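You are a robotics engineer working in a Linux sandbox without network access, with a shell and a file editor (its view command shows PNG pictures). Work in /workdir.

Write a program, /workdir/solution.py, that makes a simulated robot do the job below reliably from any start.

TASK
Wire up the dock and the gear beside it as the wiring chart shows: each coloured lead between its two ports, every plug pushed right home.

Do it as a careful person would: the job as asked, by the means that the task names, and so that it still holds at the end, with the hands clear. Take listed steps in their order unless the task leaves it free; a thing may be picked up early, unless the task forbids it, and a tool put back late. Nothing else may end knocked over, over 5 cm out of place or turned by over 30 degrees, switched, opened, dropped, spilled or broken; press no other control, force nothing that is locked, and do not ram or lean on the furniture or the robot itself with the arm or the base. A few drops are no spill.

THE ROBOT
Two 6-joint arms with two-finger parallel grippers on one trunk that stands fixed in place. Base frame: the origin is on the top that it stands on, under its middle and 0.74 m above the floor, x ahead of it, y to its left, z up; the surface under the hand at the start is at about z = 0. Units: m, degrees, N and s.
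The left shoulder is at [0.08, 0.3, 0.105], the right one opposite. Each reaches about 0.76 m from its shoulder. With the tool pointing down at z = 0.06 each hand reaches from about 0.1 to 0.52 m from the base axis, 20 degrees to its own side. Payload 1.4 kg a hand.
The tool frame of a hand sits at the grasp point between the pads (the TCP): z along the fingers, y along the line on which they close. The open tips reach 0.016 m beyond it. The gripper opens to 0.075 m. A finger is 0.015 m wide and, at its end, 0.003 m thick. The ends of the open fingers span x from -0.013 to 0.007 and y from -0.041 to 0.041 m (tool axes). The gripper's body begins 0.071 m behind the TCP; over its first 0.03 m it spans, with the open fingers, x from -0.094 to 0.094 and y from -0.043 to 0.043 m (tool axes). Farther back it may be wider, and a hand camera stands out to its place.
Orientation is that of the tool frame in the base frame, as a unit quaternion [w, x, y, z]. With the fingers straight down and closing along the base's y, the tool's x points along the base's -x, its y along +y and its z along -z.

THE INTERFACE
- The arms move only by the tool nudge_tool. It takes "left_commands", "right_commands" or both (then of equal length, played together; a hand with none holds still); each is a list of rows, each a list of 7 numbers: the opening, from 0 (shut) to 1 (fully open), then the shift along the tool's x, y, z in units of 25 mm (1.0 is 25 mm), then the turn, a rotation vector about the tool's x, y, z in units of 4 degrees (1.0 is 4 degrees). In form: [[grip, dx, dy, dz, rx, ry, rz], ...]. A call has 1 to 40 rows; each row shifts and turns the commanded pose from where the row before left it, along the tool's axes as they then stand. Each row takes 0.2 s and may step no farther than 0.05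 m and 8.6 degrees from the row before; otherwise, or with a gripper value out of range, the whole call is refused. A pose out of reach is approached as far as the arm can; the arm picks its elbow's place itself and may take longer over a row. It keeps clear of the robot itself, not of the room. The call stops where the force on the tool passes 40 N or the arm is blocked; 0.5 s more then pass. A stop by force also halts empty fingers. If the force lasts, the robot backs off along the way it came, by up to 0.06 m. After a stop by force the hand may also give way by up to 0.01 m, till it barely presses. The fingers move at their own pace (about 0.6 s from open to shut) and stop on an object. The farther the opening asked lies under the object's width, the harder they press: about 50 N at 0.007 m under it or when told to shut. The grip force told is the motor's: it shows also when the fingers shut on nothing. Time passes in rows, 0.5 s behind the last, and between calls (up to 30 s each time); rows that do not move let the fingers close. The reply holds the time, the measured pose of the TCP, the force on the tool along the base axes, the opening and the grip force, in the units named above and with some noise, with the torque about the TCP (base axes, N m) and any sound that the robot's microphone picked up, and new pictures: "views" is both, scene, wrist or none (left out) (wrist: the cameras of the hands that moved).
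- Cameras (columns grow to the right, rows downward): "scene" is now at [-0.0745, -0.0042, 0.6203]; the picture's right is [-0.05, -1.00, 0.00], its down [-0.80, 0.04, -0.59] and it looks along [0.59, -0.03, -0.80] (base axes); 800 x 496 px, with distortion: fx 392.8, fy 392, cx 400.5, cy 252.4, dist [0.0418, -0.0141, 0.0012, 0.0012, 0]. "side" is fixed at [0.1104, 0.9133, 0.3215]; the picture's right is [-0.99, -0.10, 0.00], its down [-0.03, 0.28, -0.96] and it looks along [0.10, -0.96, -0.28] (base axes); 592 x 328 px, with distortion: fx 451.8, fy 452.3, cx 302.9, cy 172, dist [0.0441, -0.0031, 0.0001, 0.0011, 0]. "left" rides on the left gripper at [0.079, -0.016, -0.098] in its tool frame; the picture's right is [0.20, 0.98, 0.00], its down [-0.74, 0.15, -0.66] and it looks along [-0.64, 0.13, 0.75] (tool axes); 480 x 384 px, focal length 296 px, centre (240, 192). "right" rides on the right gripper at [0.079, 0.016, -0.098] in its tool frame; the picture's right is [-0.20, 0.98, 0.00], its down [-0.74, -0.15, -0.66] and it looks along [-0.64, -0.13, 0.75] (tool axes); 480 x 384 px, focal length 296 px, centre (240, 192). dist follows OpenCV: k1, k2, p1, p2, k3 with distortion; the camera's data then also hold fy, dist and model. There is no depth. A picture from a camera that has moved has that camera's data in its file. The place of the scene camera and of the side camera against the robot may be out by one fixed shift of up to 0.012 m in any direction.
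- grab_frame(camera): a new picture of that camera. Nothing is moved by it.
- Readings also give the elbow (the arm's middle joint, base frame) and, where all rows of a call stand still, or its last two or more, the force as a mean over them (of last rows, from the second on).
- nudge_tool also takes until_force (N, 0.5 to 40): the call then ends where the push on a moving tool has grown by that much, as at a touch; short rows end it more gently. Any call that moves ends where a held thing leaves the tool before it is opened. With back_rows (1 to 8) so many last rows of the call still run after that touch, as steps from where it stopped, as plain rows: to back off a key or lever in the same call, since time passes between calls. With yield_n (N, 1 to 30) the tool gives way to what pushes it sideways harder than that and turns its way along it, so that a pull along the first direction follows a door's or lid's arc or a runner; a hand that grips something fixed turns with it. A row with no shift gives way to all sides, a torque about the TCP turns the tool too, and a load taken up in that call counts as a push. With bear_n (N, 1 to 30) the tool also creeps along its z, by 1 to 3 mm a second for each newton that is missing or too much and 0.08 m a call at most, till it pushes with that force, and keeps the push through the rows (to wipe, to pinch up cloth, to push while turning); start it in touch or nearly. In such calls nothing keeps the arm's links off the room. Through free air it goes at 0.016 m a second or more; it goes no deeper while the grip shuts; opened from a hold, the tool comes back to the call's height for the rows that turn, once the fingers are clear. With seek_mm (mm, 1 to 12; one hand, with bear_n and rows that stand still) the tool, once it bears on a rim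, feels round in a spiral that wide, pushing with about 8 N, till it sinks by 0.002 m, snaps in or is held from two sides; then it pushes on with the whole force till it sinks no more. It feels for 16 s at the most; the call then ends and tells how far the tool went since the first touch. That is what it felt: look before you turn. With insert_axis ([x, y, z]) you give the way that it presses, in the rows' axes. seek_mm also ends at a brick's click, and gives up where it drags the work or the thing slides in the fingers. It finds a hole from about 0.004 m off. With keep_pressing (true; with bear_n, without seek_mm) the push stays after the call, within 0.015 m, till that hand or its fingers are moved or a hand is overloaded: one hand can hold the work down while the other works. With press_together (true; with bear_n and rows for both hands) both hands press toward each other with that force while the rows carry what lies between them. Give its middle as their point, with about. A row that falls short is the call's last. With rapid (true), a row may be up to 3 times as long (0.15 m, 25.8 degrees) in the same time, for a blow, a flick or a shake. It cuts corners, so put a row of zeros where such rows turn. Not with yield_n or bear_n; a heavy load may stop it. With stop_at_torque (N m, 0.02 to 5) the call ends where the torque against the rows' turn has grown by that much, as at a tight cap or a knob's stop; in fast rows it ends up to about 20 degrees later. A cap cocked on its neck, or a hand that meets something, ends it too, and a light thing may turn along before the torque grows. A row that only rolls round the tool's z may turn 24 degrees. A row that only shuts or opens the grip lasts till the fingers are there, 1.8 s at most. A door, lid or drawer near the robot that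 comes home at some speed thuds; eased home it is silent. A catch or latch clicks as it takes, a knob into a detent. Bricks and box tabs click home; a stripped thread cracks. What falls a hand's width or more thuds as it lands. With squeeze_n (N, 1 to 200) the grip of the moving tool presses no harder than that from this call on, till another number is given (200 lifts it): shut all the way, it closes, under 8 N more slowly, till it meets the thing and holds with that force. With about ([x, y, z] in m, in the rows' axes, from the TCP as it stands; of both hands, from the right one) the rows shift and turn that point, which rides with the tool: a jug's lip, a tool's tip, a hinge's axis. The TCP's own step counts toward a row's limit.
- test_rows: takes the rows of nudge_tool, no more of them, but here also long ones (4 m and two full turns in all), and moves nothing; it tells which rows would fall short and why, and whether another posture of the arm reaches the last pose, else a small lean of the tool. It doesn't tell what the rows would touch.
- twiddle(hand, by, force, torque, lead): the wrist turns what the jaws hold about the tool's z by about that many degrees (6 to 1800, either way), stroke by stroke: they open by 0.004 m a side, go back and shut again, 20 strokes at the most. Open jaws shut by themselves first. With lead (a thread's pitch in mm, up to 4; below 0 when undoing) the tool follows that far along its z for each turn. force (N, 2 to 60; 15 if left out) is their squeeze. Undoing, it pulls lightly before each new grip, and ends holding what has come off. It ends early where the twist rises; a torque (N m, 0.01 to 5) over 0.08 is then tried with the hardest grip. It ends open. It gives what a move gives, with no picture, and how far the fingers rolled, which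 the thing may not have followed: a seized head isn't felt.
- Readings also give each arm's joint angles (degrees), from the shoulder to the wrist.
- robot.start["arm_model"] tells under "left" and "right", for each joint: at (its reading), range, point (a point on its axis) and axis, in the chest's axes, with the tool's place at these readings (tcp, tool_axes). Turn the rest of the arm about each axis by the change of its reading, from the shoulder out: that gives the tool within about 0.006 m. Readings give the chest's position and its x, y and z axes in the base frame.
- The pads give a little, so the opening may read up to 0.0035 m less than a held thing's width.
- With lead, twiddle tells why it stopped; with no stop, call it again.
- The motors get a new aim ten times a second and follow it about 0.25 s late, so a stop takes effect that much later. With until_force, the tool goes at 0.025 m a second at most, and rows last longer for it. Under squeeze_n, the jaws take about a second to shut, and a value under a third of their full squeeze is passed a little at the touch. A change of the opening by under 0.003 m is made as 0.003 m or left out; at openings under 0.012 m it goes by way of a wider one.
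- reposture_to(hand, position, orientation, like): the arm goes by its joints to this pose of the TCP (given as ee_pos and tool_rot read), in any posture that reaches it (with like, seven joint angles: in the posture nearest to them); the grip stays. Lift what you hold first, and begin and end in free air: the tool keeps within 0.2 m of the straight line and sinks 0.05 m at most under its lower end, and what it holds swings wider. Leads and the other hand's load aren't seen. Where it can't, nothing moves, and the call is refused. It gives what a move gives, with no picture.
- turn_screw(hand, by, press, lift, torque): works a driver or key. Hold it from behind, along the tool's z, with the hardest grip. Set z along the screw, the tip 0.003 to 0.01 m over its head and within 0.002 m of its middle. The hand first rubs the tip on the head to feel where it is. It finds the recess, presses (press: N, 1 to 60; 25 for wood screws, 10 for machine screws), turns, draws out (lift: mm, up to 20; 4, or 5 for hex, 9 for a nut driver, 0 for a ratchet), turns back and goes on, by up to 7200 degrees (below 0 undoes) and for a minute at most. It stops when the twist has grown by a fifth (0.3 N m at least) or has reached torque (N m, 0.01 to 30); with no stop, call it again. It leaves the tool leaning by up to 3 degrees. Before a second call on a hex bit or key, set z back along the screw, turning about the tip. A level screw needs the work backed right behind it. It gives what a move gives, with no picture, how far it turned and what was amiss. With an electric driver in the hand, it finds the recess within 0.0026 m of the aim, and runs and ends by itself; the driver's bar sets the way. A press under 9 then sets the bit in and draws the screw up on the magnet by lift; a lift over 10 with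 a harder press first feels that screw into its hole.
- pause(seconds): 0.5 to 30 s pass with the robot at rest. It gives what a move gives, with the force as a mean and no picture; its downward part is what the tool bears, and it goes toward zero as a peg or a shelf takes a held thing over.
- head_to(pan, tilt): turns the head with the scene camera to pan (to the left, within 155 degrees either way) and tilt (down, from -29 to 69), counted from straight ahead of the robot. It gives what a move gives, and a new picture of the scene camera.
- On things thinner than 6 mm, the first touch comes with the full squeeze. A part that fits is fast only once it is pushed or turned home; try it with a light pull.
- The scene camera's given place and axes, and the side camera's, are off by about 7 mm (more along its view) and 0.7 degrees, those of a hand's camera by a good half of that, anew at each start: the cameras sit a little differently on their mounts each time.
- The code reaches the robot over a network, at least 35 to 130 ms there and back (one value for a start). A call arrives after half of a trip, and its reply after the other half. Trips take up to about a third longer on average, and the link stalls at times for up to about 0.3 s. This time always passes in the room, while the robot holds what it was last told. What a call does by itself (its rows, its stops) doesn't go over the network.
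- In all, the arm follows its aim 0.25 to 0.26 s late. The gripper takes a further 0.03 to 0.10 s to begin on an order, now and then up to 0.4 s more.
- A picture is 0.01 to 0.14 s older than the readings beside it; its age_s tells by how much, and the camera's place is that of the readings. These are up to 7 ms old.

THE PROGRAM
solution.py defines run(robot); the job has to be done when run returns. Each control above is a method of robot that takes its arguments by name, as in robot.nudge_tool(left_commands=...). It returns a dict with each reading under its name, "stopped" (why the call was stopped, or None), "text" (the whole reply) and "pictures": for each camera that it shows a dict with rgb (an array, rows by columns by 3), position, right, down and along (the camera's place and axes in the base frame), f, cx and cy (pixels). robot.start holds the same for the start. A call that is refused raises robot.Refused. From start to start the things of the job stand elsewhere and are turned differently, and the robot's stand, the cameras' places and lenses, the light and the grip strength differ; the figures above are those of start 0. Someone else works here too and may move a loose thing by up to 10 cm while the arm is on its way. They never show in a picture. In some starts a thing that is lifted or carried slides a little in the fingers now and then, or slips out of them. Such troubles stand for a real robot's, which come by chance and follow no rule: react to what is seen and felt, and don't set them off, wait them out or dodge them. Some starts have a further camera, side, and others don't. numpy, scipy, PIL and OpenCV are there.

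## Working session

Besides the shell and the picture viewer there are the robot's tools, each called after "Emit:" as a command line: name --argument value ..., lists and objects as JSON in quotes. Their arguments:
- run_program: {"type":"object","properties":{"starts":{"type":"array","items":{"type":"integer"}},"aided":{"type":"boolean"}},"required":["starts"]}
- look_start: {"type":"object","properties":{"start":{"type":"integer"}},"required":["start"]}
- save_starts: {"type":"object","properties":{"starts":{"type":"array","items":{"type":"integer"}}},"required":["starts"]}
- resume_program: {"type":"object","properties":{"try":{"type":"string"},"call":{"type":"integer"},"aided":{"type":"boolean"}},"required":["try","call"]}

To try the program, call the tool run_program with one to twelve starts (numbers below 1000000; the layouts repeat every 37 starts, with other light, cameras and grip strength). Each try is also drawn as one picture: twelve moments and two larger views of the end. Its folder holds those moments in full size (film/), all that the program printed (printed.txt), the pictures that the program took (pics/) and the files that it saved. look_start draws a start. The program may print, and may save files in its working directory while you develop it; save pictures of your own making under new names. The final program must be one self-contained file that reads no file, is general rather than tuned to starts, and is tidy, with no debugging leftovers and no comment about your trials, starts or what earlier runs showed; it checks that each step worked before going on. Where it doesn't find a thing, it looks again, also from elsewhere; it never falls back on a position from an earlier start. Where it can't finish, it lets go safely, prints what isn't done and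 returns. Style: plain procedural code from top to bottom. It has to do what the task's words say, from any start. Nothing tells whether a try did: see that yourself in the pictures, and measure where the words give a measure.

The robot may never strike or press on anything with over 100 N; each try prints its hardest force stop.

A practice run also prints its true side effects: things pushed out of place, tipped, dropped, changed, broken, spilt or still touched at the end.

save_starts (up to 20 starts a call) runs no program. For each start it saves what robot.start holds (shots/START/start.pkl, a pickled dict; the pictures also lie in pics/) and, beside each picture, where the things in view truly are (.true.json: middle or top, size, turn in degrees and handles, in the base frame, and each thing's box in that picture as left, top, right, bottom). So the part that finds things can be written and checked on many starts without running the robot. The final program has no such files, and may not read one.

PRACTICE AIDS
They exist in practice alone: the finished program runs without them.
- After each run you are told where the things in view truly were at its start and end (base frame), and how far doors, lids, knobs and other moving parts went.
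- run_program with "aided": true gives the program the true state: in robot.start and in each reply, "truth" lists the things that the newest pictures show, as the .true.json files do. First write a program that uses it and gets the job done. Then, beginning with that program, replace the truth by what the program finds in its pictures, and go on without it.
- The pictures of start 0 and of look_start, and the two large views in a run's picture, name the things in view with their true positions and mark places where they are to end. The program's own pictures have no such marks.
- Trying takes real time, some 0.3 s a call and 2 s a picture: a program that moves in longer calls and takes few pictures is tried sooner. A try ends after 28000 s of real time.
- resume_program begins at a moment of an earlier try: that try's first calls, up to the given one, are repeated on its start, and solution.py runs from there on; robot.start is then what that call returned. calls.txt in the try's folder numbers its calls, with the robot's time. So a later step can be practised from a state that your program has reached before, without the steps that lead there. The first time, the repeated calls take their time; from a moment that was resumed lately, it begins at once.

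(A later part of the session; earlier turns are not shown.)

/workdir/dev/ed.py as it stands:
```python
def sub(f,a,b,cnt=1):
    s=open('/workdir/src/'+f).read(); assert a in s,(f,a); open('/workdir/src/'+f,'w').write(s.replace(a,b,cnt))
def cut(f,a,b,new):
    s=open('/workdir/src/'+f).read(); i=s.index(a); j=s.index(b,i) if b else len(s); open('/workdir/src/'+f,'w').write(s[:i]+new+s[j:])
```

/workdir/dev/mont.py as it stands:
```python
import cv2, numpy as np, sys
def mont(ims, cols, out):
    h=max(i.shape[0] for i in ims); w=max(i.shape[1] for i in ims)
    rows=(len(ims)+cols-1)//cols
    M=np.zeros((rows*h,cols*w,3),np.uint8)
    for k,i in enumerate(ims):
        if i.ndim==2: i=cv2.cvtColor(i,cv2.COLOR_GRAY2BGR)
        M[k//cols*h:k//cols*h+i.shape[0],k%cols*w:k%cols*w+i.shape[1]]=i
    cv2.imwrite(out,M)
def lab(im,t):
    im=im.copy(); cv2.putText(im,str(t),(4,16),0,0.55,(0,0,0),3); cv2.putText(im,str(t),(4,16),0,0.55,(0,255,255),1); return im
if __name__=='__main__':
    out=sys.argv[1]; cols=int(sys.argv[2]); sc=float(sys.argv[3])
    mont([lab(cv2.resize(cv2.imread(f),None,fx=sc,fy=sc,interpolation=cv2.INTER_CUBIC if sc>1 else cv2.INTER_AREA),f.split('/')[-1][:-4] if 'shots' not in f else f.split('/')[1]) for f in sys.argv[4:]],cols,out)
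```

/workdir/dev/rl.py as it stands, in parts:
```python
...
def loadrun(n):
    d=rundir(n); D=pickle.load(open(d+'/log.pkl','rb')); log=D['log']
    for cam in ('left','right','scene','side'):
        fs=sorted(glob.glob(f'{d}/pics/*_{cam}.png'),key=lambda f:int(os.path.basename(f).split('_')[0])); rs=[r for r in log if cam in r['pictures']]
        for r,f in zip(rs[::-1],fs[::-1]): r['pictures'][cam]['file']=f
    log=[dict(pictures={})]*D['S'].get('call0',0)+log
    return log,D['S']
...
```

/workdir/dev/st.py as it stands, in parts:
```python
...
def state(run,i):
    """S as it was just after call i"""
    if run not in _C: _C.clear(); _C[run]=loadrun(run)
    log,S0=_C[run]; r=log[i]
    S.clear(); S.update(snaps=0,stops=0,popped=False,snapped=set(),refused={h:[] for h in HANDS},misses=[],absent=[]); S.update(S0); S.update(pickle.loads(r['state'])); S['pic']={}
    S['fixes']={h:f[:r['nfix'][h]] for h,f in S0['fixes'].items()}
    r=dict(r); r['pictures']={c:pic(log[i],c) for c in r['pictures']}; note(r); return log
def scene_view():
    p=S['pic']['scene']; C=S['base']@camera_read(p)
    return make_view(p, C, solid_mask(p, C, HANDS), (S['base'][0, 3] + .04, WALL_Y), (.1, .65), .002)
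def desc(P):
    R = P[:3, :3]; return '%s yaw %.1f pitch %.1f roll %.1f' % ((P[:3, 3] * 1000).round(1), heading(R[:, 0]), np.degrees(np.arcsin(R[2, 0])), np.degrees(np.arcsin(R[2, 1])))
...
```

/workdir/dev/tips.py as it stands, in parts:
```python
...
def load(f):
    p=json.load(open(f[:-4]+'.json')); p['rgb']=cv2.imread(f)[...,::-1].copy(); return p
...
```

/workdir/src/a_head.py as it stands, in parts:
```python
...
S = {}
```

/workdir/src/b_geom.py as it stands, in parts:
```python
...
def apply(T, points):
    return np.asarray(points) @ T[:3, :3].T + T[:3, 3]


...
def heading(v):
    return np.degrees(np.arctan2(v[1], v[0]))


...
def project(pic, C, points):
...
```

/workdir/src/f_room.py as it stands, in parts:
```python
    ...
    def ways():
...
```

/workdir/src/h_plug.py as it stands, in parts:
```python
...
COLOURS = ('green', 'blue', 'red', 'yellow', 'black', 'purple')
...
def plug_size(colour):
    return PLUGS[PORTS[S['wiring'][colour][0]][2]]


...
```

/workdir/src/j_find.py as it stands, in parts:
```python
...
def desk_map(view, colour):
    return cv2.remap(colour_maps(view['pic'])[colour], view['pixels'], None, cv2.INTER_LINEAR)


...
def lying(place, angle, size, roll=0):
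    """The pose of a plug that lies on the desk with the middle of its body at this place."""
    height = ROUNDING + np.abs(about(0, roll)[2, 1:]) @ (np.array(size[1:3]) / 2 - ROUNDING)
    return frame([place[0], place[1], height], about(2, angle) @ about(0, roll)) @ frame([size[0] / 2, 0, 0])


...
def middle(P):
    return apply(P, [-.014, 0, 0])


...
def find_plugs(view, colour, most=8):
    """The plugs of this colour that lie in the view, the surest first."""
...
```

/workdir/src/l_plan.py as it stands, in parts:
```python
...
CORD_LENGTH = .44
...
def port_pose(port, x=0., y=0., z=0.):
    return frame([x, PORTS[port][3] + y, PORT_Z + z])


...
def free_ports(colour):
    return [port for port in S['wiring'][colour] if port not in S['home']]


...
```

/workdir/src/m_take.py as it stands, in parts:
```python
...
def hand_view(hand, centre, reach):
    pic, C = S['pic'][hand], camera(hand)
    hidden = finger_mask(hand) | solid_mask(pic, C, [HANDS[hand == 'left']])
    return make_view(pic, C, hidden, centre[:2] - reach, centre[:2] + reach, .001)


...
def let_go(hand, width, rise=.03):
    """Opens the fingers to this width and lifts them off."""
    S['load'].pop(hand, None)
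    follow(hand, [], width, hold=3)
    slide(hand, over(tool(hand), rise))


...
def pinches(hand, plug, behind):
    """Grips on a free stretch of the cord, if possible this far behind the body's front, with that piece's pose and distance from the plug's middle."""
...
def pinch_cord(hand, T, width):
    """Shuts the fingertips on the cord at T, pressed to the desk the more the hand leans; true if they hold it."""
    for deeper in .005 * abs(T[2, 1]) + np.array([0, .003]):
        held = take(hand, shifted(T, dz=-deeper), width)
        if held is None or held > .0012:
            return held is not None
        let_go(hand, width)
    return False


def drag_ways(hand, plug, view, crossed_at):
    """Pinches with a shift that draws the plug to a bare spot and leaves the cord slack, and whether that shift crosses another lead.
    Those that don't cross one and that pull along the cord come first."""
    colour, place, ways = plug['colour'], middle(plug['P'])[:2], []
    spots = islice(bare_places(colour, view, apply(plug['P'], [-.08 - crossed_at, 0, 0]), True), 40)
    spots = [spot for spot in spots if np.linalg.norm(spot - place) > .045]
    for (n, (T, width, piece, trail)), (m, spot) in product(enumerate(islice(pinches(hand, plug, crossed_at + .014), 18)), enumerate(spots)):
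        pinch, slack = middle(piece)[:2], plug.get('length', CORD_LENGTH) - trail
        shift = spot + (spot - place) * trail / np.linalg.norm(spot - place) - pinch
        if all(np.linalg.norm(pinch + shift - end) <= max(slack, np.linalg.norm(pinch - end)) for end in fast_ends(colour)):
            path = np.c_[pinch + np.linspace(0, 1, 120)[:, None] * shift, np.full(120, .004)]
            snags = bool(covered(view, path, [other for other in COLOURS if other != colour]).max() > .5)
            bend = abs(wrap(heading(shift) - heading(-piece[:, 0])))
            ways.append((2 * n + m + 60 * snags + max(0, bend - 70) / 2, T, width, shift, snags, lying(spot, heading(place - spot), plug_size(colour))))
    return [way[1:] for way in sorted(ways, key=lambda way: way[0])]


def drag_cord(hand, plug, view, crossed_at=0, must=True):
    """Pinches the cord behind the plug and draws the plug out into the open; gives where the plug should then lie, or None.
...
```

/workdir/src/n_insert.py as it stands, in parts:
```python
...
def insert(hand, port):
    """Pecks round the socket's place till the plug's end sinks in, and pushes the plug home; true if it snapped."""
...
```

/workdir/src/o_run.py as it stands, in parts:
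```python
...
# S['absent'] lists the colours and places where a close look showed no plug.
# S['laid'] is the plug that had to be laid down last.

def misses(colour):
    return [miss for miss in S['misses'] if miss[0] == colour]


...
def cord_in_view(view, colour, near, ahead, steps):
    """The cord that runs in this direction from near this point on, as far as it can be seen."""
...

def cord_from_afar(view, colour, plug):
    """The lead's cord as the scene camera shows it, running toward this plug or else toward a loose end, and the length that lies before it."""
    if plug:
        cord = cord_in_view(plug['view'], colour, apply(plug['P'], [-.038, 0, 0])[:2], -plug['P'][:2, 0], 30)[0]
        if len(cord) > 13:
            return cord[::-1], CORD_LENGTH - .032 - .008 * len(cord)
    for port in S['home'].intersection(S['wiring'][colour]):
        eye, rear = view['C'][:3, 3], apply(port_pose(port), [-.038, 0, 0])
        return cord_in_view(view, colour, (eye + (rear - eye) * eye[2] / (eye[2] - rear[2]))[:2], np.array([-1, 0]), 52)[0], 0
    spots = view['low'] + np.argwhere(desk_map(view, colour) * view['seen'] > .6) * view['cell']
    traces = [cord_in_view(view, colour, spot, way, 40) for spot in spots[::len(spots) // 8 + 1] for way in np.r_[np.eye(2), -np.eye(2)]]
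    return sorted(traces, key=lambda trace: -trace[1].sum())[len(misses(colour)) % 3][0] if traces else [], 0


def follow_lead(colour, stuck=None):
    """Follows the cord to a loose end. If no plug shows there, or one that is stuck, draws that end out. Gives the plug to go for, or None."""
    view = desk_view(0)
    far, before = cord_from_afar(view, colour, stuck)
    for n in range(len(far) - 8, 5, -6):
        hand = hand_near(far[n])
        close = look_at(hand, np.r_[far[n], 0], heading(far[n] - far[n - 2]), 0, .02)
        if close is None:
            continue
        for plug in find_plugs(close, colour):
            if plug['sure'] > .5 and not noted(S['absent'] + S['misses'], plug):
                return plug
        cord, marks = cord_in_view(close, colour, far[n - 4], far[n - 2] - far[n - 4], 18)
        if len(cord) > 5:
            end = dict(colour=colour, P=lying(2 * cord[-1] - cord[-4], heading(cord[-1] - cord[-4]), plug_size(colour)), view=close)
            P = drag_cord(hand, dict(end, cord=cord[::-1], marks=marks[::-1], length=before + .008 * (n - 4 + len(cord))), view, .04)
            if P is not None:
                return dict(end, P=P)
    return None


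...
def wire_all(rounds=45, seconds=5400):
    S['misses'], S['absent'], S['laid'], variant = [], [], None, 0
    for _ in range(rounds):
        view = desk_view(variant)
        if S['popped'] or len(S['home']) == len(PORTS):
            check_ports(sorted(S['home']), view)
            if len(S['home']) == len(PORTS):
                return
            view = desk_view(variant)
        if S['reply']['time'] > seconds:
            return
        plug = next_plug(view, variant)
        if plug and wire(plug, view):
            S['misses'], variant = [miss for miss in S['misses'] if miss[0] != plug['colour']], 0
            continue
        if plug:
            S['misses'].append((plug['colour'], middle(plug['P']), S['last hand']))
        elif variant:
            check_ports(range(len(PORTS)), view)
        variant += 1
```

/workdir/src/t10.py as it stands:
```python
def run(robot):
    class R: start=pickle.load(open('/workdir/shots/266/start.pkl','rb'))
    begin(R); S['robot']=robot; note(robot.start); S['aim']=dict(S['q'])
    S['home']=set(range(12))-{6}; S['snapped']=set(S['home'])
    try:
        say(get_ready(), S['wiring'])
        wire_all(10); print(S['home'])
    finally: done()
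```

```bash
cd /workdir; grep -v ">>" runs/077_start266/dbg.txt | grep -v "look_at_port" | cut -c1-200 | head -70; grep ">>" runs/077_start266/dbg.txt | cut -c1-200 | head
```

```text
64 get_ready -> None  t 1146 
64 None {'green': [0, 2], 'blue': [1, 3], 'red': [4, 7], 'yellow': [5, 8], 'black': [6, 10], 'purple': [9, 11]}
65 choose_plug -> black [-367.2 -160.3    6.5] yaw 122.1 pitch 0.0 roll 0.0 sure 0.81 [6] t 1147 
66 look_closely right -> black [-363.7 -164.1    6.5] yaw 123.6 pitch 0.0 roll 0.0 sure 1.07 clutter 0 t 1151 
66 pass_on right 0 -> None  t 1151 
71 take right 0.0154 -> 0.0000 off [-2.5  3.9  5.5] F [1. 1. 4.] t 1162 
76 take right 0.0154 -> 0.0000 off [0.5 4.  7.1] F [1. 2. 4.] t 1168 
80 drag_cord right -> [-363.7 -164.1    6.5] yaw 123.6 pitch 0.0 roll 0.0  t 1172 
82 look_closely right -> black [-364.2 -162.8    6.5] yaw 118.4 pitch 0.0 roll 0.0 sure 1.05 clutter 0 t 1176 
82 pass_on right 1 -> None  t 1176 
87 take right 0.0154 -> 0.0000 off [-3.   4.2  5.5] F [4. 0. 3.] t 1187 
92 take right 0.0154 -> 0.0000 off [0.2 4.7 7. ] F [2. 1. 5.] t 1194 
96 drag_cord right -> [-364.2 -162.8    6.5] yaw 118.4 pitch 0.0 roll 0.0  t 1198 
98 look_closely right -> black [-370.  -164.7    6.5] yaw 119.7 pitch 0.0 roll 0.0 sure 0.91 clutter 0 t 1202 
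98 pass_on right 2 -> None  t 1202 
103 take right 0.0114 -> 0.0000 off [-2.4  4.5  5.5] F [0. 1. 6.] t 1213 
110 take right 0.0114 -> 0.0000 off [-1.9  4.6  7. ] F [ 9. -2.  8.] t 1221 
114 drag_cord right -> [-370.  -164.7    6.5] yaw 119.7 pitch 0.0 roll 0.0  t 1225 
116 look_closely right -> black [-384.3 -161.6    6.5] yaw 133.1 pitch 0.0 roll 0.0 sure 0.52 clutter 0 t 1230 
116 pass_on right 3 -> None  t 1230 
121 take right 0.0154 -> 0.0000 off [-2.4  4.3  5.5] F [-0. -1.  6.] t 1241 
126 take right 0.0154 -> 0.0000 off [-0.6  4.8  7. ] F [2. 1. 5.] t 1247 
130 drag_cord right -> [-384.3 -161.6    6.5] yaw 133.1 pitch 0.0 roll 0.0  t 1251 
132 look_closely right -> black [-372.6 -171.8    6.5] yaw 115.7 pitch 0.0 roll 0.0 sure 0.62 clutter 0 t 1256 
132 pass_on right 4 -> None  t 1256 
137 take right 0.0155 -> 0.0000 off [-2.4  3.9  5.3] F [1. 0. 6.] t 1265 
144 take right 0.0155 -> 0.0000 off [-4.4  4.5  7.6] F [ 2. -1. 10.] t 1273 
148 drag_cord right -> [-372.6 -171.8    6.5] yaw 115.7 pitch 0.0 roll 0.0  t 1277 
150 look_closely right -> black [-373.9 -169.4    6.5] yaw 111.0 pitch 0.0 roll 0.0 sure 0.54 clutter 0 t 1282 
150 pass_on right 5 -> None  t 1282 
155 take right 0.0154 -> 0.0000 off [-3.   4.5  5.9] F [1. 2. 5.] t 1293 
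160 take right 0.0154 -> 0.0000 off [-1.3  4.8  8.4] F [1. 1. 4.] t 1299 
164 drag_cord right -> [-373.9 -169.4    6.5] yaw 111.0 pitch 0.0 roll 0.0  t 1304 
166 look_closely right -> black [-373.7 -169.1    6.5] yaw 113.0 pitch 0.0 roll 0.0 sure 0.53 clutter 0 t 1308 
166 pass_on right 6 -> None  t 1308 
171 take right 0.0154 -> 0.0000 off [-2.8  4.5  5.6] F [1. 1. 3.] t 1319 
176 take right 0.0154 -> 0.0000 off [-0.3  4.5  6.9] F [1. 0. 3.] t 1326 
180 drag_cord right -> [-373.7 -169.1    6.5] yaw 113.0 pitch 0.0 roll 0.0  t 1330 
186 choose_plug -> None None t 1340 
196 take right 0.0150 -> 0.0000 off [-0.6 -0.1  0.2] F [-3.  1.  3.] t 1363 
202 take right 0.0150 -> 0.0000 off [-0.4  0.5  2.5] F [-3.  2.  9.] t 1370 
206 drag_cord right 0.0400 -> [-176.2 -304.     6.5] yaw 164.2 pitch 0.0 roll 0.0  t 1374 
206 follow_lead black None -> black [-176.2 -304.     6.5] yaw 164.2 pitch 0.0 roll 0.0 sure -1.00  t 1374 
208 look_closely right -> None None t 1380 
213 choose_plug -> None None t 1389 
223 take right 0.0150 -> 0.0000 off [-0.1 -0.1 -0.1] F [-3.  1.  3.] t 1409 
229 take right 0.0150 -> 0.0000 off [-1.  -0.2  2.6] F [-1. -0. 11.] t 1417 
233 drag_cord right 0.0400 -> [-174.5 -301.1    6.5] yaw 160.8 pitch 0.0 roll 0.0  t 1421 
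233 follow_lead black None -> black [-174.5 -301.1    6.5] yaw 160.8 pitch 0.0 roll 0.0 sure -1.00  t 1421 
235 look_closely right -> None None t 1427 
238 choose_plug -> None None t 1432 
261 look_closely right -> black [-373.6 -170.7    6.5] yaw 113.8 pitch 0.0 roll 0.0 sure 0.56 clutter 0 t 1490 
261 search_desk black -> black [-373.6 -170.7    6.5] yaw 113.8 pitch 0.0 roll 0.0 sure 0.56  t 1490 cpu 4.5
265 look_closely left -> None None t 1501 
270 choose_plug -> None None t 1513 
280 take right 0.0150 -> 0.0000 off [-0.5  0.7 -0.1] F [-5.  2.  4.] t 1534 
287 take right 0.0150 -> 0.0000 off [-2.3  0.5  3.1] F [-2. -1.  5.] t 1542 
291 drag_cord right 0.0400 -> [-174.3 -299.9    6.5] yaw 158.3 pitch 0.0 roll 0.0  t 1546 
291 follow_lead black None -> black [-174.3 -299.9    6.5] yaw 158.3 pitch 0.0 roll 0.0 sure -1.00  t 1546 
293 look_closely right -> None None t 1552 
298 choose_plug -> None None t 1560 
306 take right 0.0150 -> 0.0000 off [-0.1  0.5  0.3] F [-1. -1.  3.] t 1577 
312 take right 0.0150 -> 0.0000 off [-0.7  0.3  2.2] F [-4.  2. 11.] t 1584 
316 drag_cord right 0.0400 -> [-175.8 -298.9    6.5] yaw 158.3 pitch 0.0 roll 0.0  t 1588 
316 follow_lead black None -> black [-175.8 -298.9    6.5] yaw 158.3 pitch 0.0 roll 0.0 sure -1.00  t 1588 
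318 look_closely left -> None None t 1592 
321 choose_plug -> None None t 1597 
341 look_closely right -> black [-384.3 -162.2    6.5] yaw 131.4 pitch 0.0 roll 0.0 sure 0.51 clutter 0 t 1650 
341 search_desk black -> black [-384.3 -162.2    6.5] yaw 131.4 pitch 0.0 roll 0.0 sure 0.51  t 1650 cpu 4.7
345 look_closely left -> None None t 1661 
```

```bash
cd /workdir; rm -f v/a.png; ls runs/077_start266/pics | sort -n | grep png | head -50 | tr '\n' ' '; cat dev/q18.py | head -30; grep -n "def robot_allows" -A14 src/i_move.py
```

```text
950_scene.png 951_scene.png 952_left.png 953_left.png 954_left.png 955_left.png 956_left.png 957_left.png 980_right.png 981_right.png 982_right.png 983_right.png 985_right.png 986_right.png 1009_scene.png 1011_right.png 1064_right.png 1119_right.png 1175_right.png 1228_right.png 1254_right.png 1307_right.png 1363_scene.png 1368_scene.png 1369_right.png 1388_right.png 1389_right.png 1394_scene.png 1399_scene.png 1400_right.png 1419_right.png 1420_right.png 1423_scene.png 1424_right.png 1427_left.png 1428_left.png 1431_right.png 1434_left.png 1437_right.png 1441_left.png 1442_left.png 1446_right.png 1448_right.png 1450_right.png 1453_left.png 1454_left.png 1460_scene.png 1465_scene.png 1466_right.png 1490_right.png import sys; sys.path.insert(0,'/workdir/dev')
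from st import *
run,hand=sys.argv[1:3]
for i in range(int(sys.argv[3]),int(sys.argv[4])+1):
    log=state(run,i); q=S['q'][hand]; t=S['reply']['text']
    print(i,np.degrees(q).round(1),np.degrees(S['aim'][hand]-q).round(1),(tool(hand)[:3,3]*1000).round(0),force(hand).round(0),round(opening(hand)*1000), (S['reply']['stopped'] or '')[:230], [l[:100] for l in t.split('\n') if 'reach' in l or 'heard' in l])
73:def robot_allows(hand, q):
74-    """False if the robot has refused to go to these joints, or says that it would: it keeps its hands well off its feet."""
75-    if any(np.abs(q - other).max() < .06 for other in S['refused'][hand]):
76-        return False
77-    if np.linalg.norm(arm_balls(hand, q, OPEN, False)[0][:-10, :2] - S['arm'][hand]['points'][0, :2], axis=1).min() > .135:
78-        return True
79-    way = np.r_[np.linspace(S['aim'][hand], high_above(q), 5), np.linspace(high_above(q), q, 4)[1:]]
80-    poses = [forward(S['told'][hand], joints)[0] for joints in way]
81-    rows = [row_between(A, B, .5) for A, B in zip(poses, poses[1:])]
82-    try:
83-        return f'{len(rows)} (row' not in S['robot'].test_rows(**{hand + '_commands': rows})['text']
84-    except S['robot'].Refused:
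85-        return True
86-
87-
```

```bash
cd /workdir; cat dev/st.py; cat > dev/q21.py <<'E'
import sys; sys.path.insert(0,'/workdir/dev')
from st import *
np.set_printoptions(precision=1,suppress=True,linewidth=200)
log=state('077_start266',66)
import glob
def lp(f):
    p=json.load(open(f[:-4]+'.json')); p['rgb']=cv2.imread(f)[...,::-1].copy(); return p
for i,r in enumerate(log[:135]):
    if r['pictures']: print(i,list(r['pictures']),end='; ')
E
python3 dev/q21.py
```

```text
import sys; sys.path.insert(0,'/workdir/dev')
from rl import *
exec(lib())
import time
np.set_printoptions(precision=4, suppress=True, linewidth=170)
_C={}
def state(run,i):
    """S as it was just after call i"""
    if run not in _C: _C.clear(); _C[run]=loadrun(run)
    log,S0=_C[run]; r=log[i]
    S.clear(); S.update(snaps=0,stops=0,popped=False,snapped=set(),refused={h:[] for h in HANDS},misses=[],absent=[]); S.update(S0); S.update(pickle.loads(r['state'])); S['pic']={}
    S['fixes']={h:f[:r['nfix'][h]] for h,f in S0['fixes'].items()}
    r=dict(r); r['pictures']={c:pic(log[i],c) for c in r['pictures']}; note(r); return log
def scene_view():
    p=S['pic']['scene']; C=S['base']@camera_read(p)
    return make_view(p, C, solid_mask(p, C, HANDS), (S['base'][0, 3] + .04, WALL_Y), (.1, .65), .002)
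def desc(P):
    R = P[:3, :3]; return '%s yaw %.1f pitch %.1f roll %.1f' % ((P[:3, 3] * 1000).round(1), heading(R[:, 0]), np.degrees(np.arcsin(R[2, 0])), np.degrees(np.arcsin(R[2, 1])))
def draw_plug(im,p,C,P,size,col=(0,255,255),k=1):
    c=project(p,C,apply(P,CORNERS*np.array(size[:3])/2-[size[0]/2,0,0])); f=lambda q:tuple(np.int32(((q if 'dist' in p else np.array([479,383])-q)+.5)*k*16))
    for i in range(8):
        for j in (1,2,4):
            if i&j==0: cv2.line(im,f(c[i]),f(c[i|j]),col,1,cv2.LINE_AA,4)
    t=project(p,C,apply(P,[[0,0,0],[size[3],0,0]])); cv2.line(im,f(t[0]),f(t[1]),col,1,cv2.LINE_AA,4)
def robot_allows(hand,q): return TrueTraceback (most recent call last):
  File "/workdir/dev/q21.py", line 4, in <module>
    log=state('077_start266',66)
  File "/workdir/dev/st.py", line 9, in state
    if run not in _C: _C.clear(); _C[run]=loadrun(run)
                                          ~~~~~~~^^^^^
  File "/workdir/dev/rl.py", line 8, in loadrun
    d=rundir(n); D=pickle.load(open(d+'/log.pkl','rb')); log=D['log']
                               ~~~~^^^^^^^^^^^^^^^^^^^
FileNotFoundError: [Errno 2] No such file or directory: '/workdir/runs/077_startstart266/log.pkl'
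```

```bash
cd /workdir; rm -f v/a.png; cat dev/rl.py; cat > dev/q21.py <<'E'
import sys; sys.path.insert(0,'/workdir/dev')
from st import *
np.set_printoptions(precision=1,suppress=True,linewidth=200)
log=state('077_266',65); view=scene_view(); plug=dict(find_plugs(view,'black')[0],ports=[6])
log=state('077_266',66); close=hand_view('right',middle(plug['P']),.12); plug=dict(plug,**find_plugs(close,'black')[0])
print(desc(plug['P']),plug['marks']*100)
for T,w,piece,trail in islice(pinches('right',plug,.014),40): print('%.3f'%trail,T[:3,3]*1000,'roll %.0f'%np.degrees(np.arcsin(T[2,1])),'zaxis',T[:3,2]*10,w*1000)
t=time.time(); W=drag_ways('right',plug,view,0); print(len(W),time.time()-t)
for T,w,sh,sn,g in W[:5]: print(T[:3,3]*1000,sh*1000,sn,desc(g))
im=close['pic']['rgb'][...,::-1].copy(); im=cv2.resize(im,None,fx=2,fy=2)
for p in project(close['pic'],close['C'],np.insert(plug['cord'],2,.003,axis=1)): cv2.circle(im,np.int32(p*2+.5),2,(0,255,0),-1)
cv2.imwrite('v/a.png',im)
E
python3 dev/q21.py
```

```text
import glob,pickle,cv2,numpy as np,sys,os
sys.path.insert(0,'/workdir/dev')
from mont import *
def rundir(n):
    n=str(n)
    return f"/workdir/runs/{int(n.split('_')[0]):03d}_start{n.split('_')[1]}" if '_' in n else sorted(glob.glob(f'/workdir/runs/{int(n):03d}_*'))[0]
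def loadrun(n):
    d=rundir(n); D=pickle.load(open(d+'/log.pkl','rb')); log=D['log']
    for cam in ('left','right','scene','side'):
        fs=sorted(glob.glob(f'{d}/pics/*_{cam}.png'),key=lambda f:int(os.path.basename(f).split('_')[0])); rs=[r for r in log if cam in r['pictures']]
        for r,f in zip(rs[::-1],fs[::-1]): r['pictures'][cam]['file']=f
    log=[dict(pictures={})]*D['S'].get('call0',0)+log
    return log,D['S']
def pic(r,cam=None):
    cam=cam or [c for c in r['pictures']][0]
    p=dict(r['pictures'][cam]); p['rgb']=cv2.imread(p['file'])[...,::-1].copy(); return p
def up(p): return np.ascontiguousarray(p['rgb'][...,::-1] if 'dist' in p else p['rgb'][::-1,::-1,::-1])
def lib():
    return ''.join(open(f).read() for f in sorted(glob.glob('/workdir/src/[a-w]_*.py')))
if __name__=='__main__':
    # run cols scale [crop=x0,y0,x1,y1] idx...
    log,_=loadrun(sys.argv[1]); cols=int(sys.argv[2]); sc=float(sys.argv[3]); a=sys.argv[4:]; crop=None
    if a[0].startswith('crop='): crop=list(map(int,a[0][5:].split(','))); a=a[1:]
    idx=[]
    for t in a: idx+=list(range(int(t.split('-')[0]),int(t.split('-')[-1])+1))
    ims=[]
    for i in idx:
        if i>=len(log): continue
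        for c in log[i]['pictures']:
            im=up(pic(log[i],c))
            if crop and c in('left','right'): im=im[crop[1]:crop[3],crop[0]:crop[2]]
            k=sc*.6 if c=='scene' and len(idx)>4 and any(cc!='scene' for j in idx if j<len(log) for cc in log[j]['pictures']) else sc
            ims.append(lab(cv2.resize(im,None,fx=k,fy=k,interpolation=cv2.INTER_CUBIC if k>1 else cv2.INTER_AREA),f'{i} {c[0]}'))
    mont(ims,cols,'/workdir/v/a.png'); print(len(ims))
[-363.7 -164.1    6.5] yaw 123.6 pitch 0.0 roll 0.0 [100.  100.  100.  100.  100.  100.  100.  100.  100.  100.  100.  100.  100.   71.6  22.4   0.    0.    0.    0.    0. ]
0.056 [-316.7 -220.2   15.6] roll -33 zaxis [-6.2  0.  -7.9] 15.443960341811751
0.056 [-316.7 -220.2   15.6] roll -33 zaxis [-6.2  0.  -7.9] 11.443960341811753
0.064 [-314.5 -228.4   16.3] roll -23 zaxis [-5.   0.8 -8.6] 15.463481670788308
0.064 [-314.5 -228.4   16.3] roll -23 zaxis [-5.   0.8 -8.6] 11.463481670788308
0.064 [-312.2 -226.8   15.6] roll -33 zaxis [-6.2  0.  -7.9] 15.443960341811751
0.072 [-312.6 -236.7   16.5] roll -12 zaxis [-3.5  1.8 -9.2] 15.32841378457074
0.072 [-312.6 -236.7   16.5] roll -12 zaxis [-3.5  1.8 -9.2] 11.32841378457074
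0.072 [-310.1 -235.    16.3] roll -23 zaxis [-5.   0.8 -8.6] 15.463481670788308
0.080 [-308.2 -243.3   16.5] roll -12 zaxis [-3.5  1.8 -9.2] 15.32841378457074
0.080 [-308.2 -243.3   16.5] roll -12 zaxis [-3.5  1.8 -9.2] 11.32841378457074
0.080 [-305.7 -241.7   16.3] roll -23 zaxis [-5.   0.8 -8.6] 15.463481670788308
0.088 [-303.8 -250.    16.5] roll -12 zaxis [-3.5  1.8 -9.2] 15.32841378457074
0.088 [-303.8 -250.    16.5] roll -12 zaxis [-3.5  1.8 -9.2] 11.32841378457074
0.088 [-301.3 -248.3   16.3] roll -23 zaxis [-5.   0.8 -8.6] 15.463481670788308
0.096 [-299.4 -256.9   16.5] roll -12 zaxis [-3.4  1.9 -9.2] 15.32841378457074
0.096 [-298.6 -252.4   16.1] roll -23 zaxis [-2.9 -2.8 -9.2] 15.463481670788308
0.096 [-299.4 -256.9   16.5] roll -12 zaxis [-3.4  1.9 -9.2] 11.32841378457074
0.104 [-298.4 -265.6   15.9] roll 0 zaxis [-1.5  3.1 -9.4] 15.0
0.104 [-297.2 -261.2   16.2] roll -12 zaxis [-1.5 -1.7 -9.7] 15.32841378457074
0.104 [-298.4 -265.6   15.9] roll 0 zaxis [-1.5  3.1 -9.4] 11.0
0.112 [-295.2 -272.9   15.9] roll 0 zaxis [-1.5  3.1 -9.4] 15.0
0.112 [-294.  -268.5   16.2] roll -12 zaxis [-1.5 -1.7 -9.7] 15.32841378457074
0.112 [-295.2 -272.9   15.9] roll 0 zaxis [-1.5  3.1 -9.4] 11.0
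0.120 [-291.3 -279.9   15.9] roll 0 zaxis [-1.6  3.  -9.4] 15.0
0.120 [-290.2 -275.4   16.2] roll -12 zaxis [-1.4 -1.8 -9.7] 15.32841378457074
0.120 [-291.3 -279.9   15.9] roll 0 zaxis [-1.6  3.  -9.4] 11.0
0.128 [-287.3 -286.8   15.9] roll 0 zaxis [-1.8  2.9 -9.4] 15.0
0.128 [-287.3 -286.8   15.9] roll 0 zaxis [-1.8  2.9 -9.4] 11.0
0.128 [-284.7 -285.3   16.5] roll -12 zaxis [-3.4  1.9 -9.2] 15.32841378457074
720 0.8947849273681641
[-316.7 -220.2   15.6] [ 130.7 -113.8] False [-244.4 -287.1    6.5] yaw 135.1 pitch 0.0 roll 0.0
[-316.7 -220.2   15.6] [167.3  -4.3] False [-226.  -209.5    6.5] yaw 165.4 pitch 0.0 roll 0.0
[-316.7 -220.2   15.6] [ 130.7 -113.8] False [-244.4 -287.1    6.5] yaw 135.1 pitch 0.0 roll 0.0
[-316.7 -220.2   15.6] [181.   34.5] False [-214.5 -184.2    6.5] yaw 176.6 pitch 0.0 roll 0.0
[-316.7 -220.2   15.6] [167.3  -4.3] False [-226.  -209.5    6.5] yaw 165.4 pitch 0.0 roll 0.0
```

View /workdir/v/a.png

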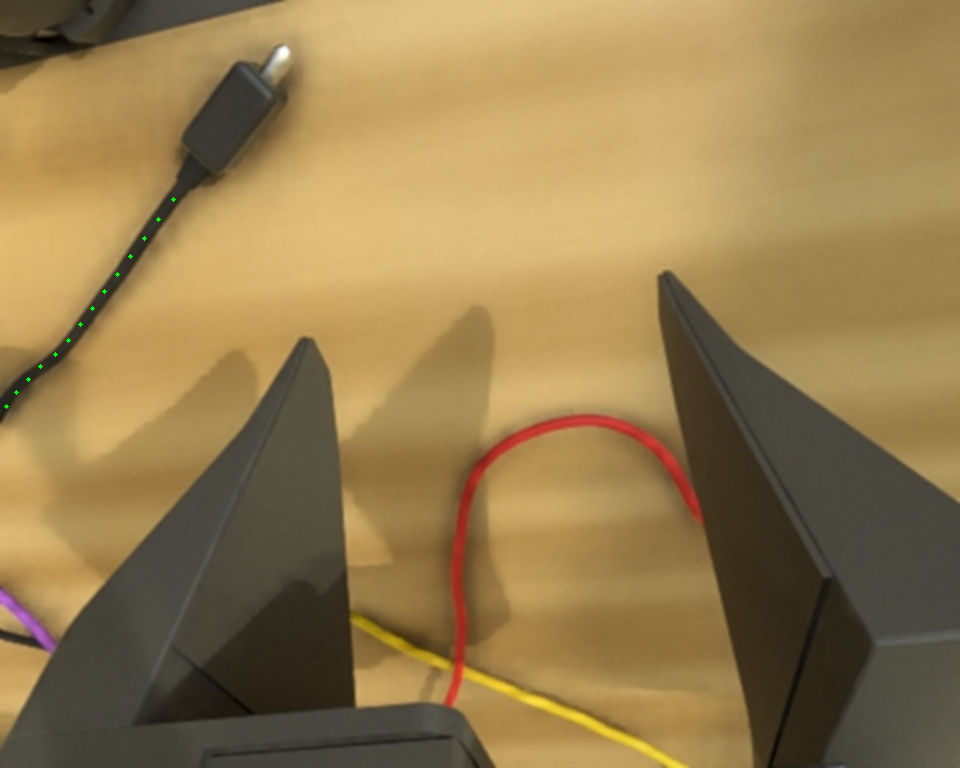

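```bash
cd /workdir; cat runs/0[4-7][0-9]_*/dbg.txt 2>/dev/null | awk '$2=="take" && $4<0.016 {k=$4; n[k]++; if($6!="None" && $6>0.0012) ok[k]++} END{for(k in n) print k,ok[k]+0,n[k]}' | sort; for d in runs/0[4-7][0-9]_*; do [ -f $d/dbg.txt ] && awk -v d=$d '$2=="take" && ($4=="0.0154"||$4=="0.0114"||$4=="0.0155"||$4=="0.0115") {s=s" "$4":"$6} END{if(s) print d,substr(s,1,200)}' $d/dbg.txt; done
```

```text
0.0110 1 5
0.0113 2 3
0.0114 2 22
0.0115 4 14
0.0150 309 404
0.0153 18 26
0.0154 5 23
0.0155 9 20
runs/046_start14  0.0114:0.0011 0.0115:0.0000
runs/046_start18  0.0154:0.0026
runs/046_start28  0.0155:0.0000
runs/048_start33  0.0155:0.0000
runs/048_start36  0.0115:0.0000
runs/048_start37  0.0115:0.0010 0.0115:0.0000
runs/048_start45  0.0114:0.0000 0.0115:0.0000 0.0114:0.0000 0.0114:0.0000 0.0154:0.0000 0.0154:0.0000 0.0154:0.0000 0.0114:0.0022 0.0155:0.0027
runs/049_start44  0.0154:0.0018
runs/049_start49  0.0155:0.0023
runs/049_start55  0.0114:0.0000 0.0114:0.0000 0.0155:None 0.0115:0.0032 0.0114:0.0018 0.0154:None
runs/049_start58  0.0154:0.0021
runs/052_start82  0.0155:0.0000 0.0155:0.0000 0.0114:0.0000 0.0114:0.0000 0.0115:0.0022
runs/052_start86  0.0154:0.0020
runs/052_start92  0.0155:0.0019 0.0115:0.0006 0.0115:0.0016
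runs/053_start118  0.0115:None 0.0154:None 0.0154:None 0.0155:None 0.0154:0.0000 0.0154:0.0000
runs/053_start129  0.0114:0.0000 0.0114:0.0000 0.0114:0.0000 0.0114:0.0000 0.0115:0.0000 0.0115:0.0000 0.0155:0.0020
runs/060_start155  0.0154:0.0020
runs/060_start156  0.0155:0.0000 0.0155:0.0038
runs/060_start166  0.0114:0.0000 0.0114:0.0000 0.0115:0.0000 0.0115:0.0014
runs/060_start175  0.0114:0.0000 0.0114:0.0000
runs/065_start190  0.0155:0.0017 0.0155:0.0017 0.0155:0.0017 0.0155:0.0020
runs/068_start230  0.0155:0.0000 0.0155:0.0000 0.0114:0.0000 0.0114:0.0000
runs/077_start266  0.0154:0.0000 0.0154:0.0000 0.0154:0.0000 0.0154:0.0000 0.0114:0.0000 0.0114:0.0000 0.0154:0.0000 0.0154:0.0000 0.0155:0.0000 0.0155:0.0000 0.0154:0.0000 0.0154:0.0000 0.0154:0.0000 0.0154:0.0000
```

```bash
cd /workdir; rm -f v/a.png; python3 - <<'E'
exec(open('/workdir/dev/ed.py').read())
sub('m_take.py','''            return held is not None
        let_go(hand, width)
    return False
''','''            return held is not None
        let_go(hand, width)
    S['empty pinches'].append(T[:2, 3])
    return False
''')
sub('m_take.py','''    Those that don't cross one and that pull along the cord come first."""''','''    Those come first that don't cross one, that pull along the cord, and whose upright, wide grip is the likeliest to catch it."""''')
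sub('m_take.py','crossed_at + .014), 18)), enumerate(spots)):','crossed_at + .014), 24)), enumerate(spots)):')
sub('m_take.py','''            ways.append((2 * n + m + 60 * snags + max(0, bend - 70) / 2, T, width, shift, snags, lying(spot, heading(place - spot), plug_size(colour))))
''','''            doubt = 150 * T[2, 1] ** 2 + 12 * (width < .013) + 25 * sum(np.linalg.norm(T[:2, 3] - tried) < .015 for tried in S['empty pinches'])
            goal = lying(spot, heading(place - spot), plug_size(colour))
            ways.append((2 * n + m + 60 * snags + max(0, bend - 70) / 2 + doubt, T, width, shift, snags, goal))
''')
sub('o_run.py',"S['misses'], S['absent'], S['laid'], variant = [], [], None, 0","S['misses'], S['absent'], S['empty pinches'], S['laid'], variant = [], [], [], None, 0")
sub('o_run.py','''# S['laid'] is the plug''','''# S['empty pinches'] lists the places where a pinch caught no cord.
# S['laid'] is the plug''')
cut('o_run.py','def cord_from_afar(','def follow_lead(','''def cord_carried_on(view, colour, cord, spots):
    """The cord with the stretch added that shows among these spots beyond a place where other leads hide it."""
    spots = spots[(np.linalg.norm(spots - cord[-1], axis=1) < .045) & (cdist(spots, cord).min(1) > .015)]
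    traces = [cord_in_view(view, colour, spot, spot - cord[-1], max(50 - len(cord), 1)) for spot in spots[::len(spots) // 8 + 1]]
    traces = [(more, marks) for more, marks in traces if marks.sum() > 4 and cdist(more, cord).min() > .008]
    more = max(traces, key=lambda trace: trace[1].sum(), default=[cord[:0]])[0]
    return np.r_[cord, more]


def cord_from_afar(view, colour, plug):
    """The lead's cord as the scene camera shows it, running toward this plug or else toward a loose end, and the length that lies before it."""
    if plug:
        cord = cord_in_view(plug['view'], colour, apply(plug['P'], [-.038, 0, 0])[:2], -plug['P'][:2, 0], 30)[0]
        if len(cord) > 13:
            return cord[::-1], CORD_LENGTH - .032 - .008 * len(cord)
    spots = view['low'] + np.argwhere(desk_map(view, colour) * view['seen'] > .6) * view['cell']
    for port in S['home'].intersection(S['wiring'][colour]):
        eye, rear = view['C'][:3, 3], apply(port_pose(port), [-.038, 0, 0])
        cord = cord_in_view(view, colour, (eye + (rear - eye) * eye[2] / (eye[2] - rear[2]))[:2], np.array([-1, 0]), 52)[0]
        return cord_carried_on(view, colour, cord, spots), 0
    traces = [cord_in_view(view, colour, spot, way, 40) for spot in spots[::len(spots) // 8 + 1] for way in np.r_[np.eye(2), -np.eye(2)]]
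    return sorted(traces, key=lambda trace: -trace[1].sum())[len(misses(colour)) % 3][0] if traces else [], 0


''')
E
sed -i "s/snapped=set(),refused/snapped=set(),**{'empty pinches':[]},refused/" dev/st.py; python3 dev/q21.py | tail -6
cat > dev/q22.py <<'E'
import sys; sys.path.insert(0,'/workdir/dev')
from st import *
ims=[];tot=0;ch=0
for d in sorted(glob.glob('/workdir/runs/077_*')+glob.glob('/workdir/runs/06[056]_*')):
    if not os.path.exists(d+'/log.pkl'): continue
    run=d.split('/')[-1].replace('start','')
    log,_=loadrun(run); idx=[i for i,r in enumerate(log) if 'scene' in r['pictures'] and i>60]
    if run.startswith('077'): idx=idx[:12:3]
    for i in idx:
        state(run,i)
        if 'wiring' not in S: continue
        cs=[c for c in COLOURS if len(free_ports(c))==1]
        if not cs: continue
        view=scene_view()
        for c in cs:
            keep=cord_carried_on; globals()['cord_carried_on']=lambda v,c,cord,s:cord
            a=cord_from_afar(view,c,None)[0]; globals()['cord_carried_on']=keep
            b=cord_from_afar(view,c,None)[0]; tot+=1
            if len(b)>len(a):
                ch+=1
                im=cv2.resize(view['pic']['rgb'][...,::-1],None,fx=1.5,fy=1.5); px=project(view['pic'],view['C'],np.insert(b,2,.003,axis=1))*1.5
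                for n,p in enumerate(px): cv2.circle(im,np.int32(p+.5),1,(255,255,255) if n<len(a) else (255,0,255),-1)
                u,v=np.int32(np.clip((px.min(0)+px.max(0))/2-[160,150],0,[1200-320,744-300])); im=im[v:v+300,u:u+320].copy(); cv2.putText(im,f'{run} {i} {c}',(3,14),0,.5,(255,255,255),1); ims.append(im)
    if len(ims)>=20: break
print(tot,ch); ims=ims[:20]; ims+=[ims[0]*0]*(-len(ims)%5)
cv2.imwrite('/workdir/v/a.png',np.vstack([np.hstack(ims[i:i+5]) for i in range(0,len(ims),5)]))
E
sed -i "s/sorted(glob.glob('\/workdir\/runs\/077_\*')+glob.glob('\/workdir\/runs\/06\[056\]_\*'))/glob.glob('\/workdir\/runs\/077_*')+sorted(glob.glob('\/workdir\/runs\/06[056]_*'))/" dev/q22.py; time timeout 400 python3 dev/q22.py
```

```text
960 1.0222654342651367
[-312.6 -236.7   16.5] [173.9   5. ] False [-226.  -209.5    6.5] yaw 165.4 pitch 0.0 roll 0.0
[-312.6 -236.7   16.5] [188.1  46.8] False [-214.5 -184.2    6.5] yaw 176.6 pitch 0.0 roll 0.0
[-312.6 -236.7   16.5] [217.  -64.4] False [-177.1 -262.9    6.5] yaw 154.0 pitch 0.0 roll 0.0
[-312.6 -236.7   16.5] [235.   10.1] False [-166.2 -210.5    6.5] yaw 169.6 pitch 0.0 roll 0.0
[-308.2 -243.3   16.5] [177.2   9.7] False [-226.  -209.5    6.5] yaw 165.4 pitch 0.0 roll 0.0
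359 0Traceback (most recent call last):
  File "/workdir/dev/q22.py", line 25, in <module>
    print(tot,ch); ims=ims[:20]; ims+=[ims[0]*0]*(-len(ims)%5)
                                       ~~~^^^
IndexError: list index out of range

real	2m10.520s
user	2m37.645s
sys	0m1.374s
```

View /workdir/v/a.png

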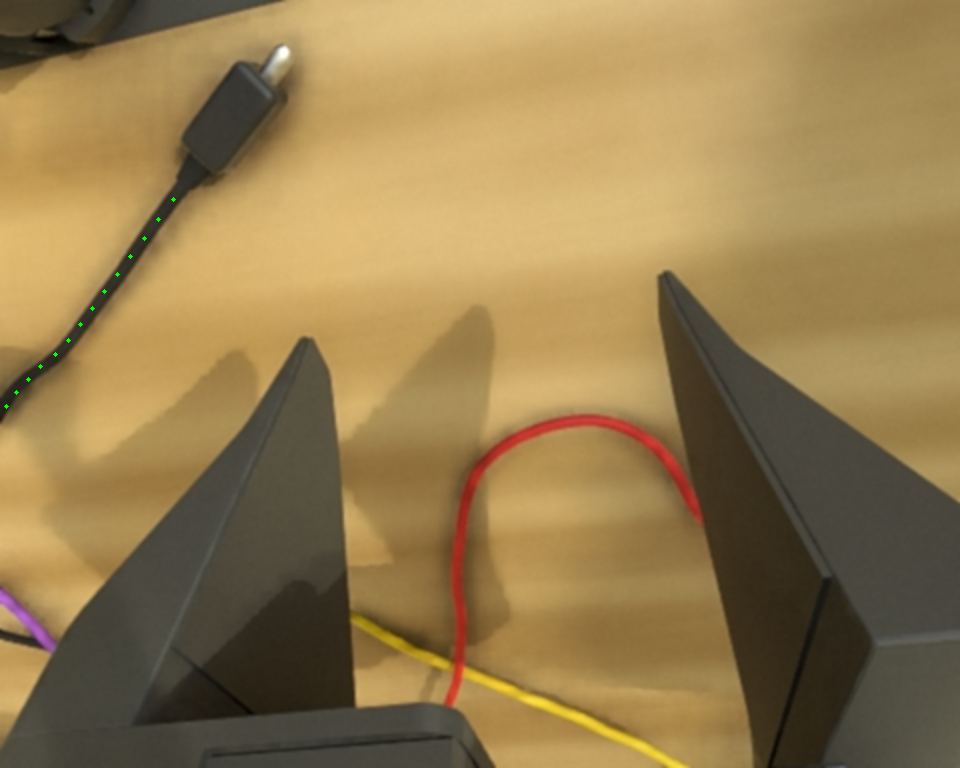

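```bash
cd /workdir; rm -f v/a.png; sed -i "s/globals()\['cord_carried_on'\]/sys.modules['st'].cord_carried_on/g; s/if len(ims)>=20: break/if len(ims)>=20 or tot>150: break/" dev/q22.py; time timeout 200 python3 dev/q22.py
```

```text
156 12
real	0m54.968s
user	1m5.253s
sys	0m0.784s
```

View /workdir/v/a.png

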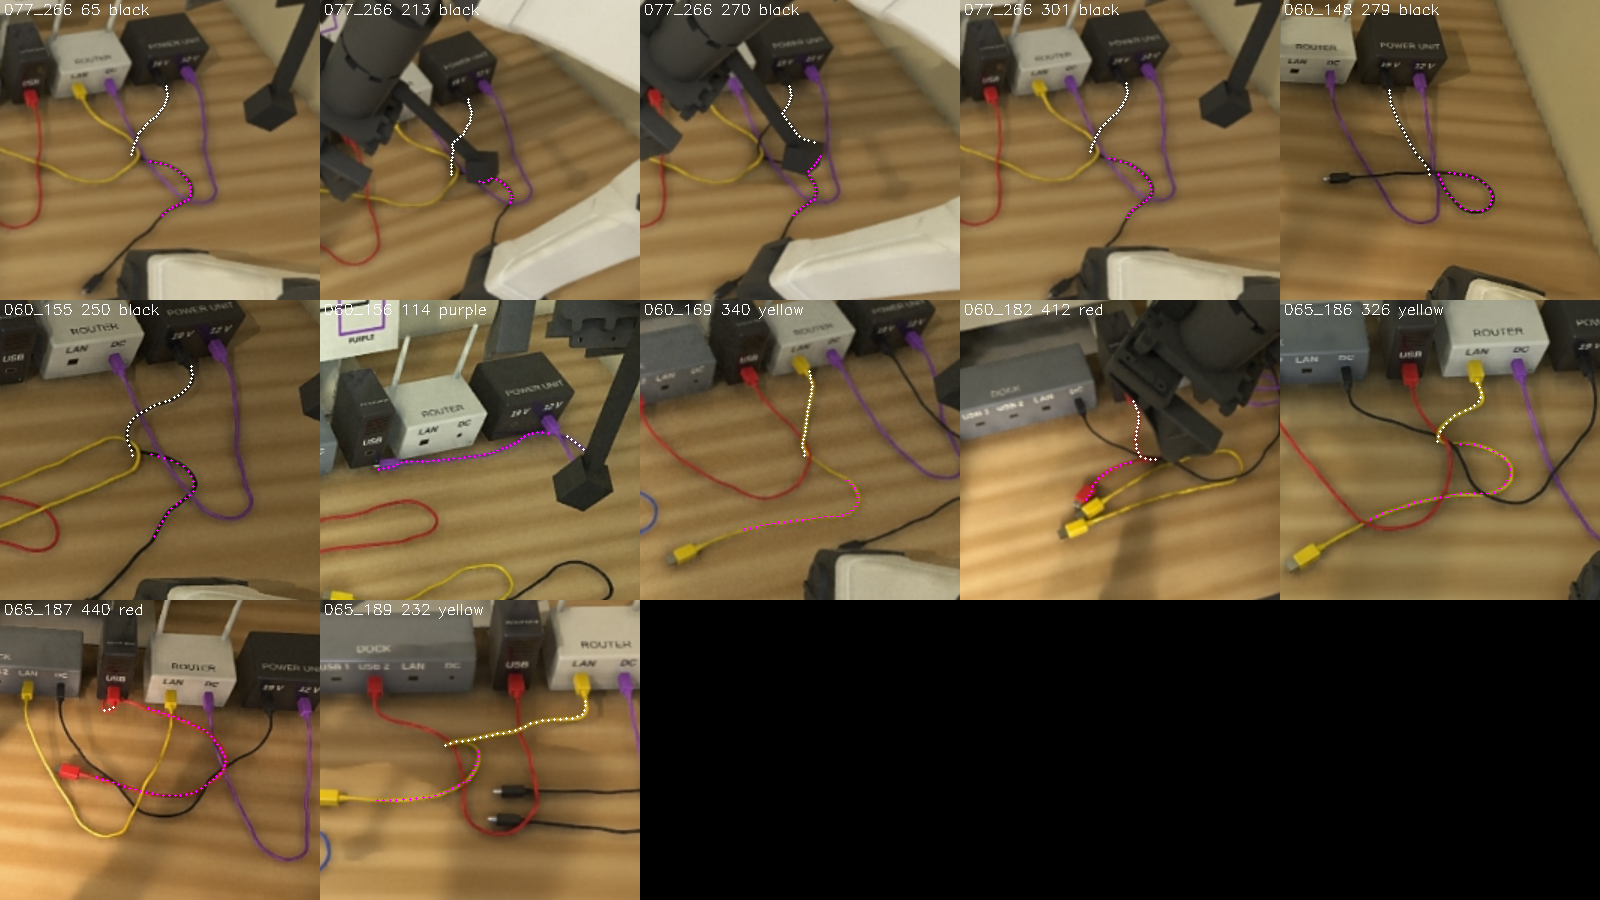

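```bash
cd /workdir; python3 - <<'E'
exec(open('/workdir/dev/ed.py').read())
sub('o_run.py','max(50 - len(cord), 1)','60 - len(cord)')
sub('o_run.py','''            P = drag_cord(hand, dict(end, cord=cord[::-1], marks=marks[::-1], length=before + .008 * (n - 4 + len(cord))), view, .04)
''','''            length = min(before + .008 * (n - 4 + len(cord)), CORD_LENGTH)
            P = drag_cord(hand, dict(end, cord=cord[::-1], marks=marks[::-1], length=length), view, .04)
''')
sub('t10.py','wire_all(10)','wire_all(3)')
E
./mk t10.py
```

```text
(no output)
```

Emit:
resume_program --try "runs/075_start266" --call 884

```text
start 266: the program ran to its end; ended at 1273 s after 190 calls; force stops 0; side effects: none; picture: runs/078_start266/film.png
truly, at the start (base frame, m): green lead middle [0.418, 0.015, 0.003]; green plug middle [0.381, 0.16, 0.006], turned 4.0 degrees; green plug middle [0.434, 0.156, 0.006], turned 4.0 degrees; blue lead middle [0.137, 0.02, 0.003]; blue plug middle [0.102, 0.163, 0.006], turned 4.0 degrees; blue plug middle [0.154, 0.158, 0.006], turned 4.0 degrees; red lead middle [0.279, -0.169, 0.003]; red plug middle [0.329, -0.031, 0.006], turned -30.0 degrees; red plug middle [0.37, -0.064, 0.006], turned -30.0 degrees; yellow lead middle [0.277, -0.283, 0.005]; yellow plug middle [0.237, -0.141, 0.007], turned 5.0 degrees; yellow plug middle [0.29, -0.142, 0.007], turned 6.0 degrees; black lead middle [0.234, -0.369, 0.003]; black plug middle [0.136, -0.258, 0.007], turned 33.0 degrees; black plug middle [0.185, -0.241, 0.007], turned 29.0 degrees; purple lead middle [0.425, -0.46, 0.003]
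truly, at the end (base frame, m): green lead middle [0.327, 0.126, 0.012]; green plug middle [0.458, 0.245, 0.03], turned -90.0 degrees; green plug middle [0.458, 0.015, 0.03], turned -90.0 degrees; blue lead middle [0.32, 0.038, 0.013]; blue plug middle [0.456, 0.125, 0.03], turned -90.0 degrees; blue plug middle [0.455, -0.035, 0.03], turned -90.0 degrees; red lead middle [0.322, -0.181, 0.012]; red plug middle [0.455, -0.085, 0.03], turned -90.0 degrees; red plug middle [0.455, -0.267, 0.03], turned -90.0 degrees; yellow lead middle [0.346, -0.289, 0.012]; yellow plug middle [0.457, -0.135, 0.03], turned -89.0 degrees; yellow plug middle [0.457, -0.352, 0.03], turned -90.0 degrees; black lead middle [0.37, -0.356, 0.027]; black plug middle [0.456, -0.185, 0.03], turned -89.0 degrees; black plug middle [0.456, -0.496, 0.03], turned -91.0 degrees; purple lead middle [0.341, -0.43, 0.028]
{0, 1, 2, 3, 4, 5, 6, 7, 8, 9, 10, 11}
```

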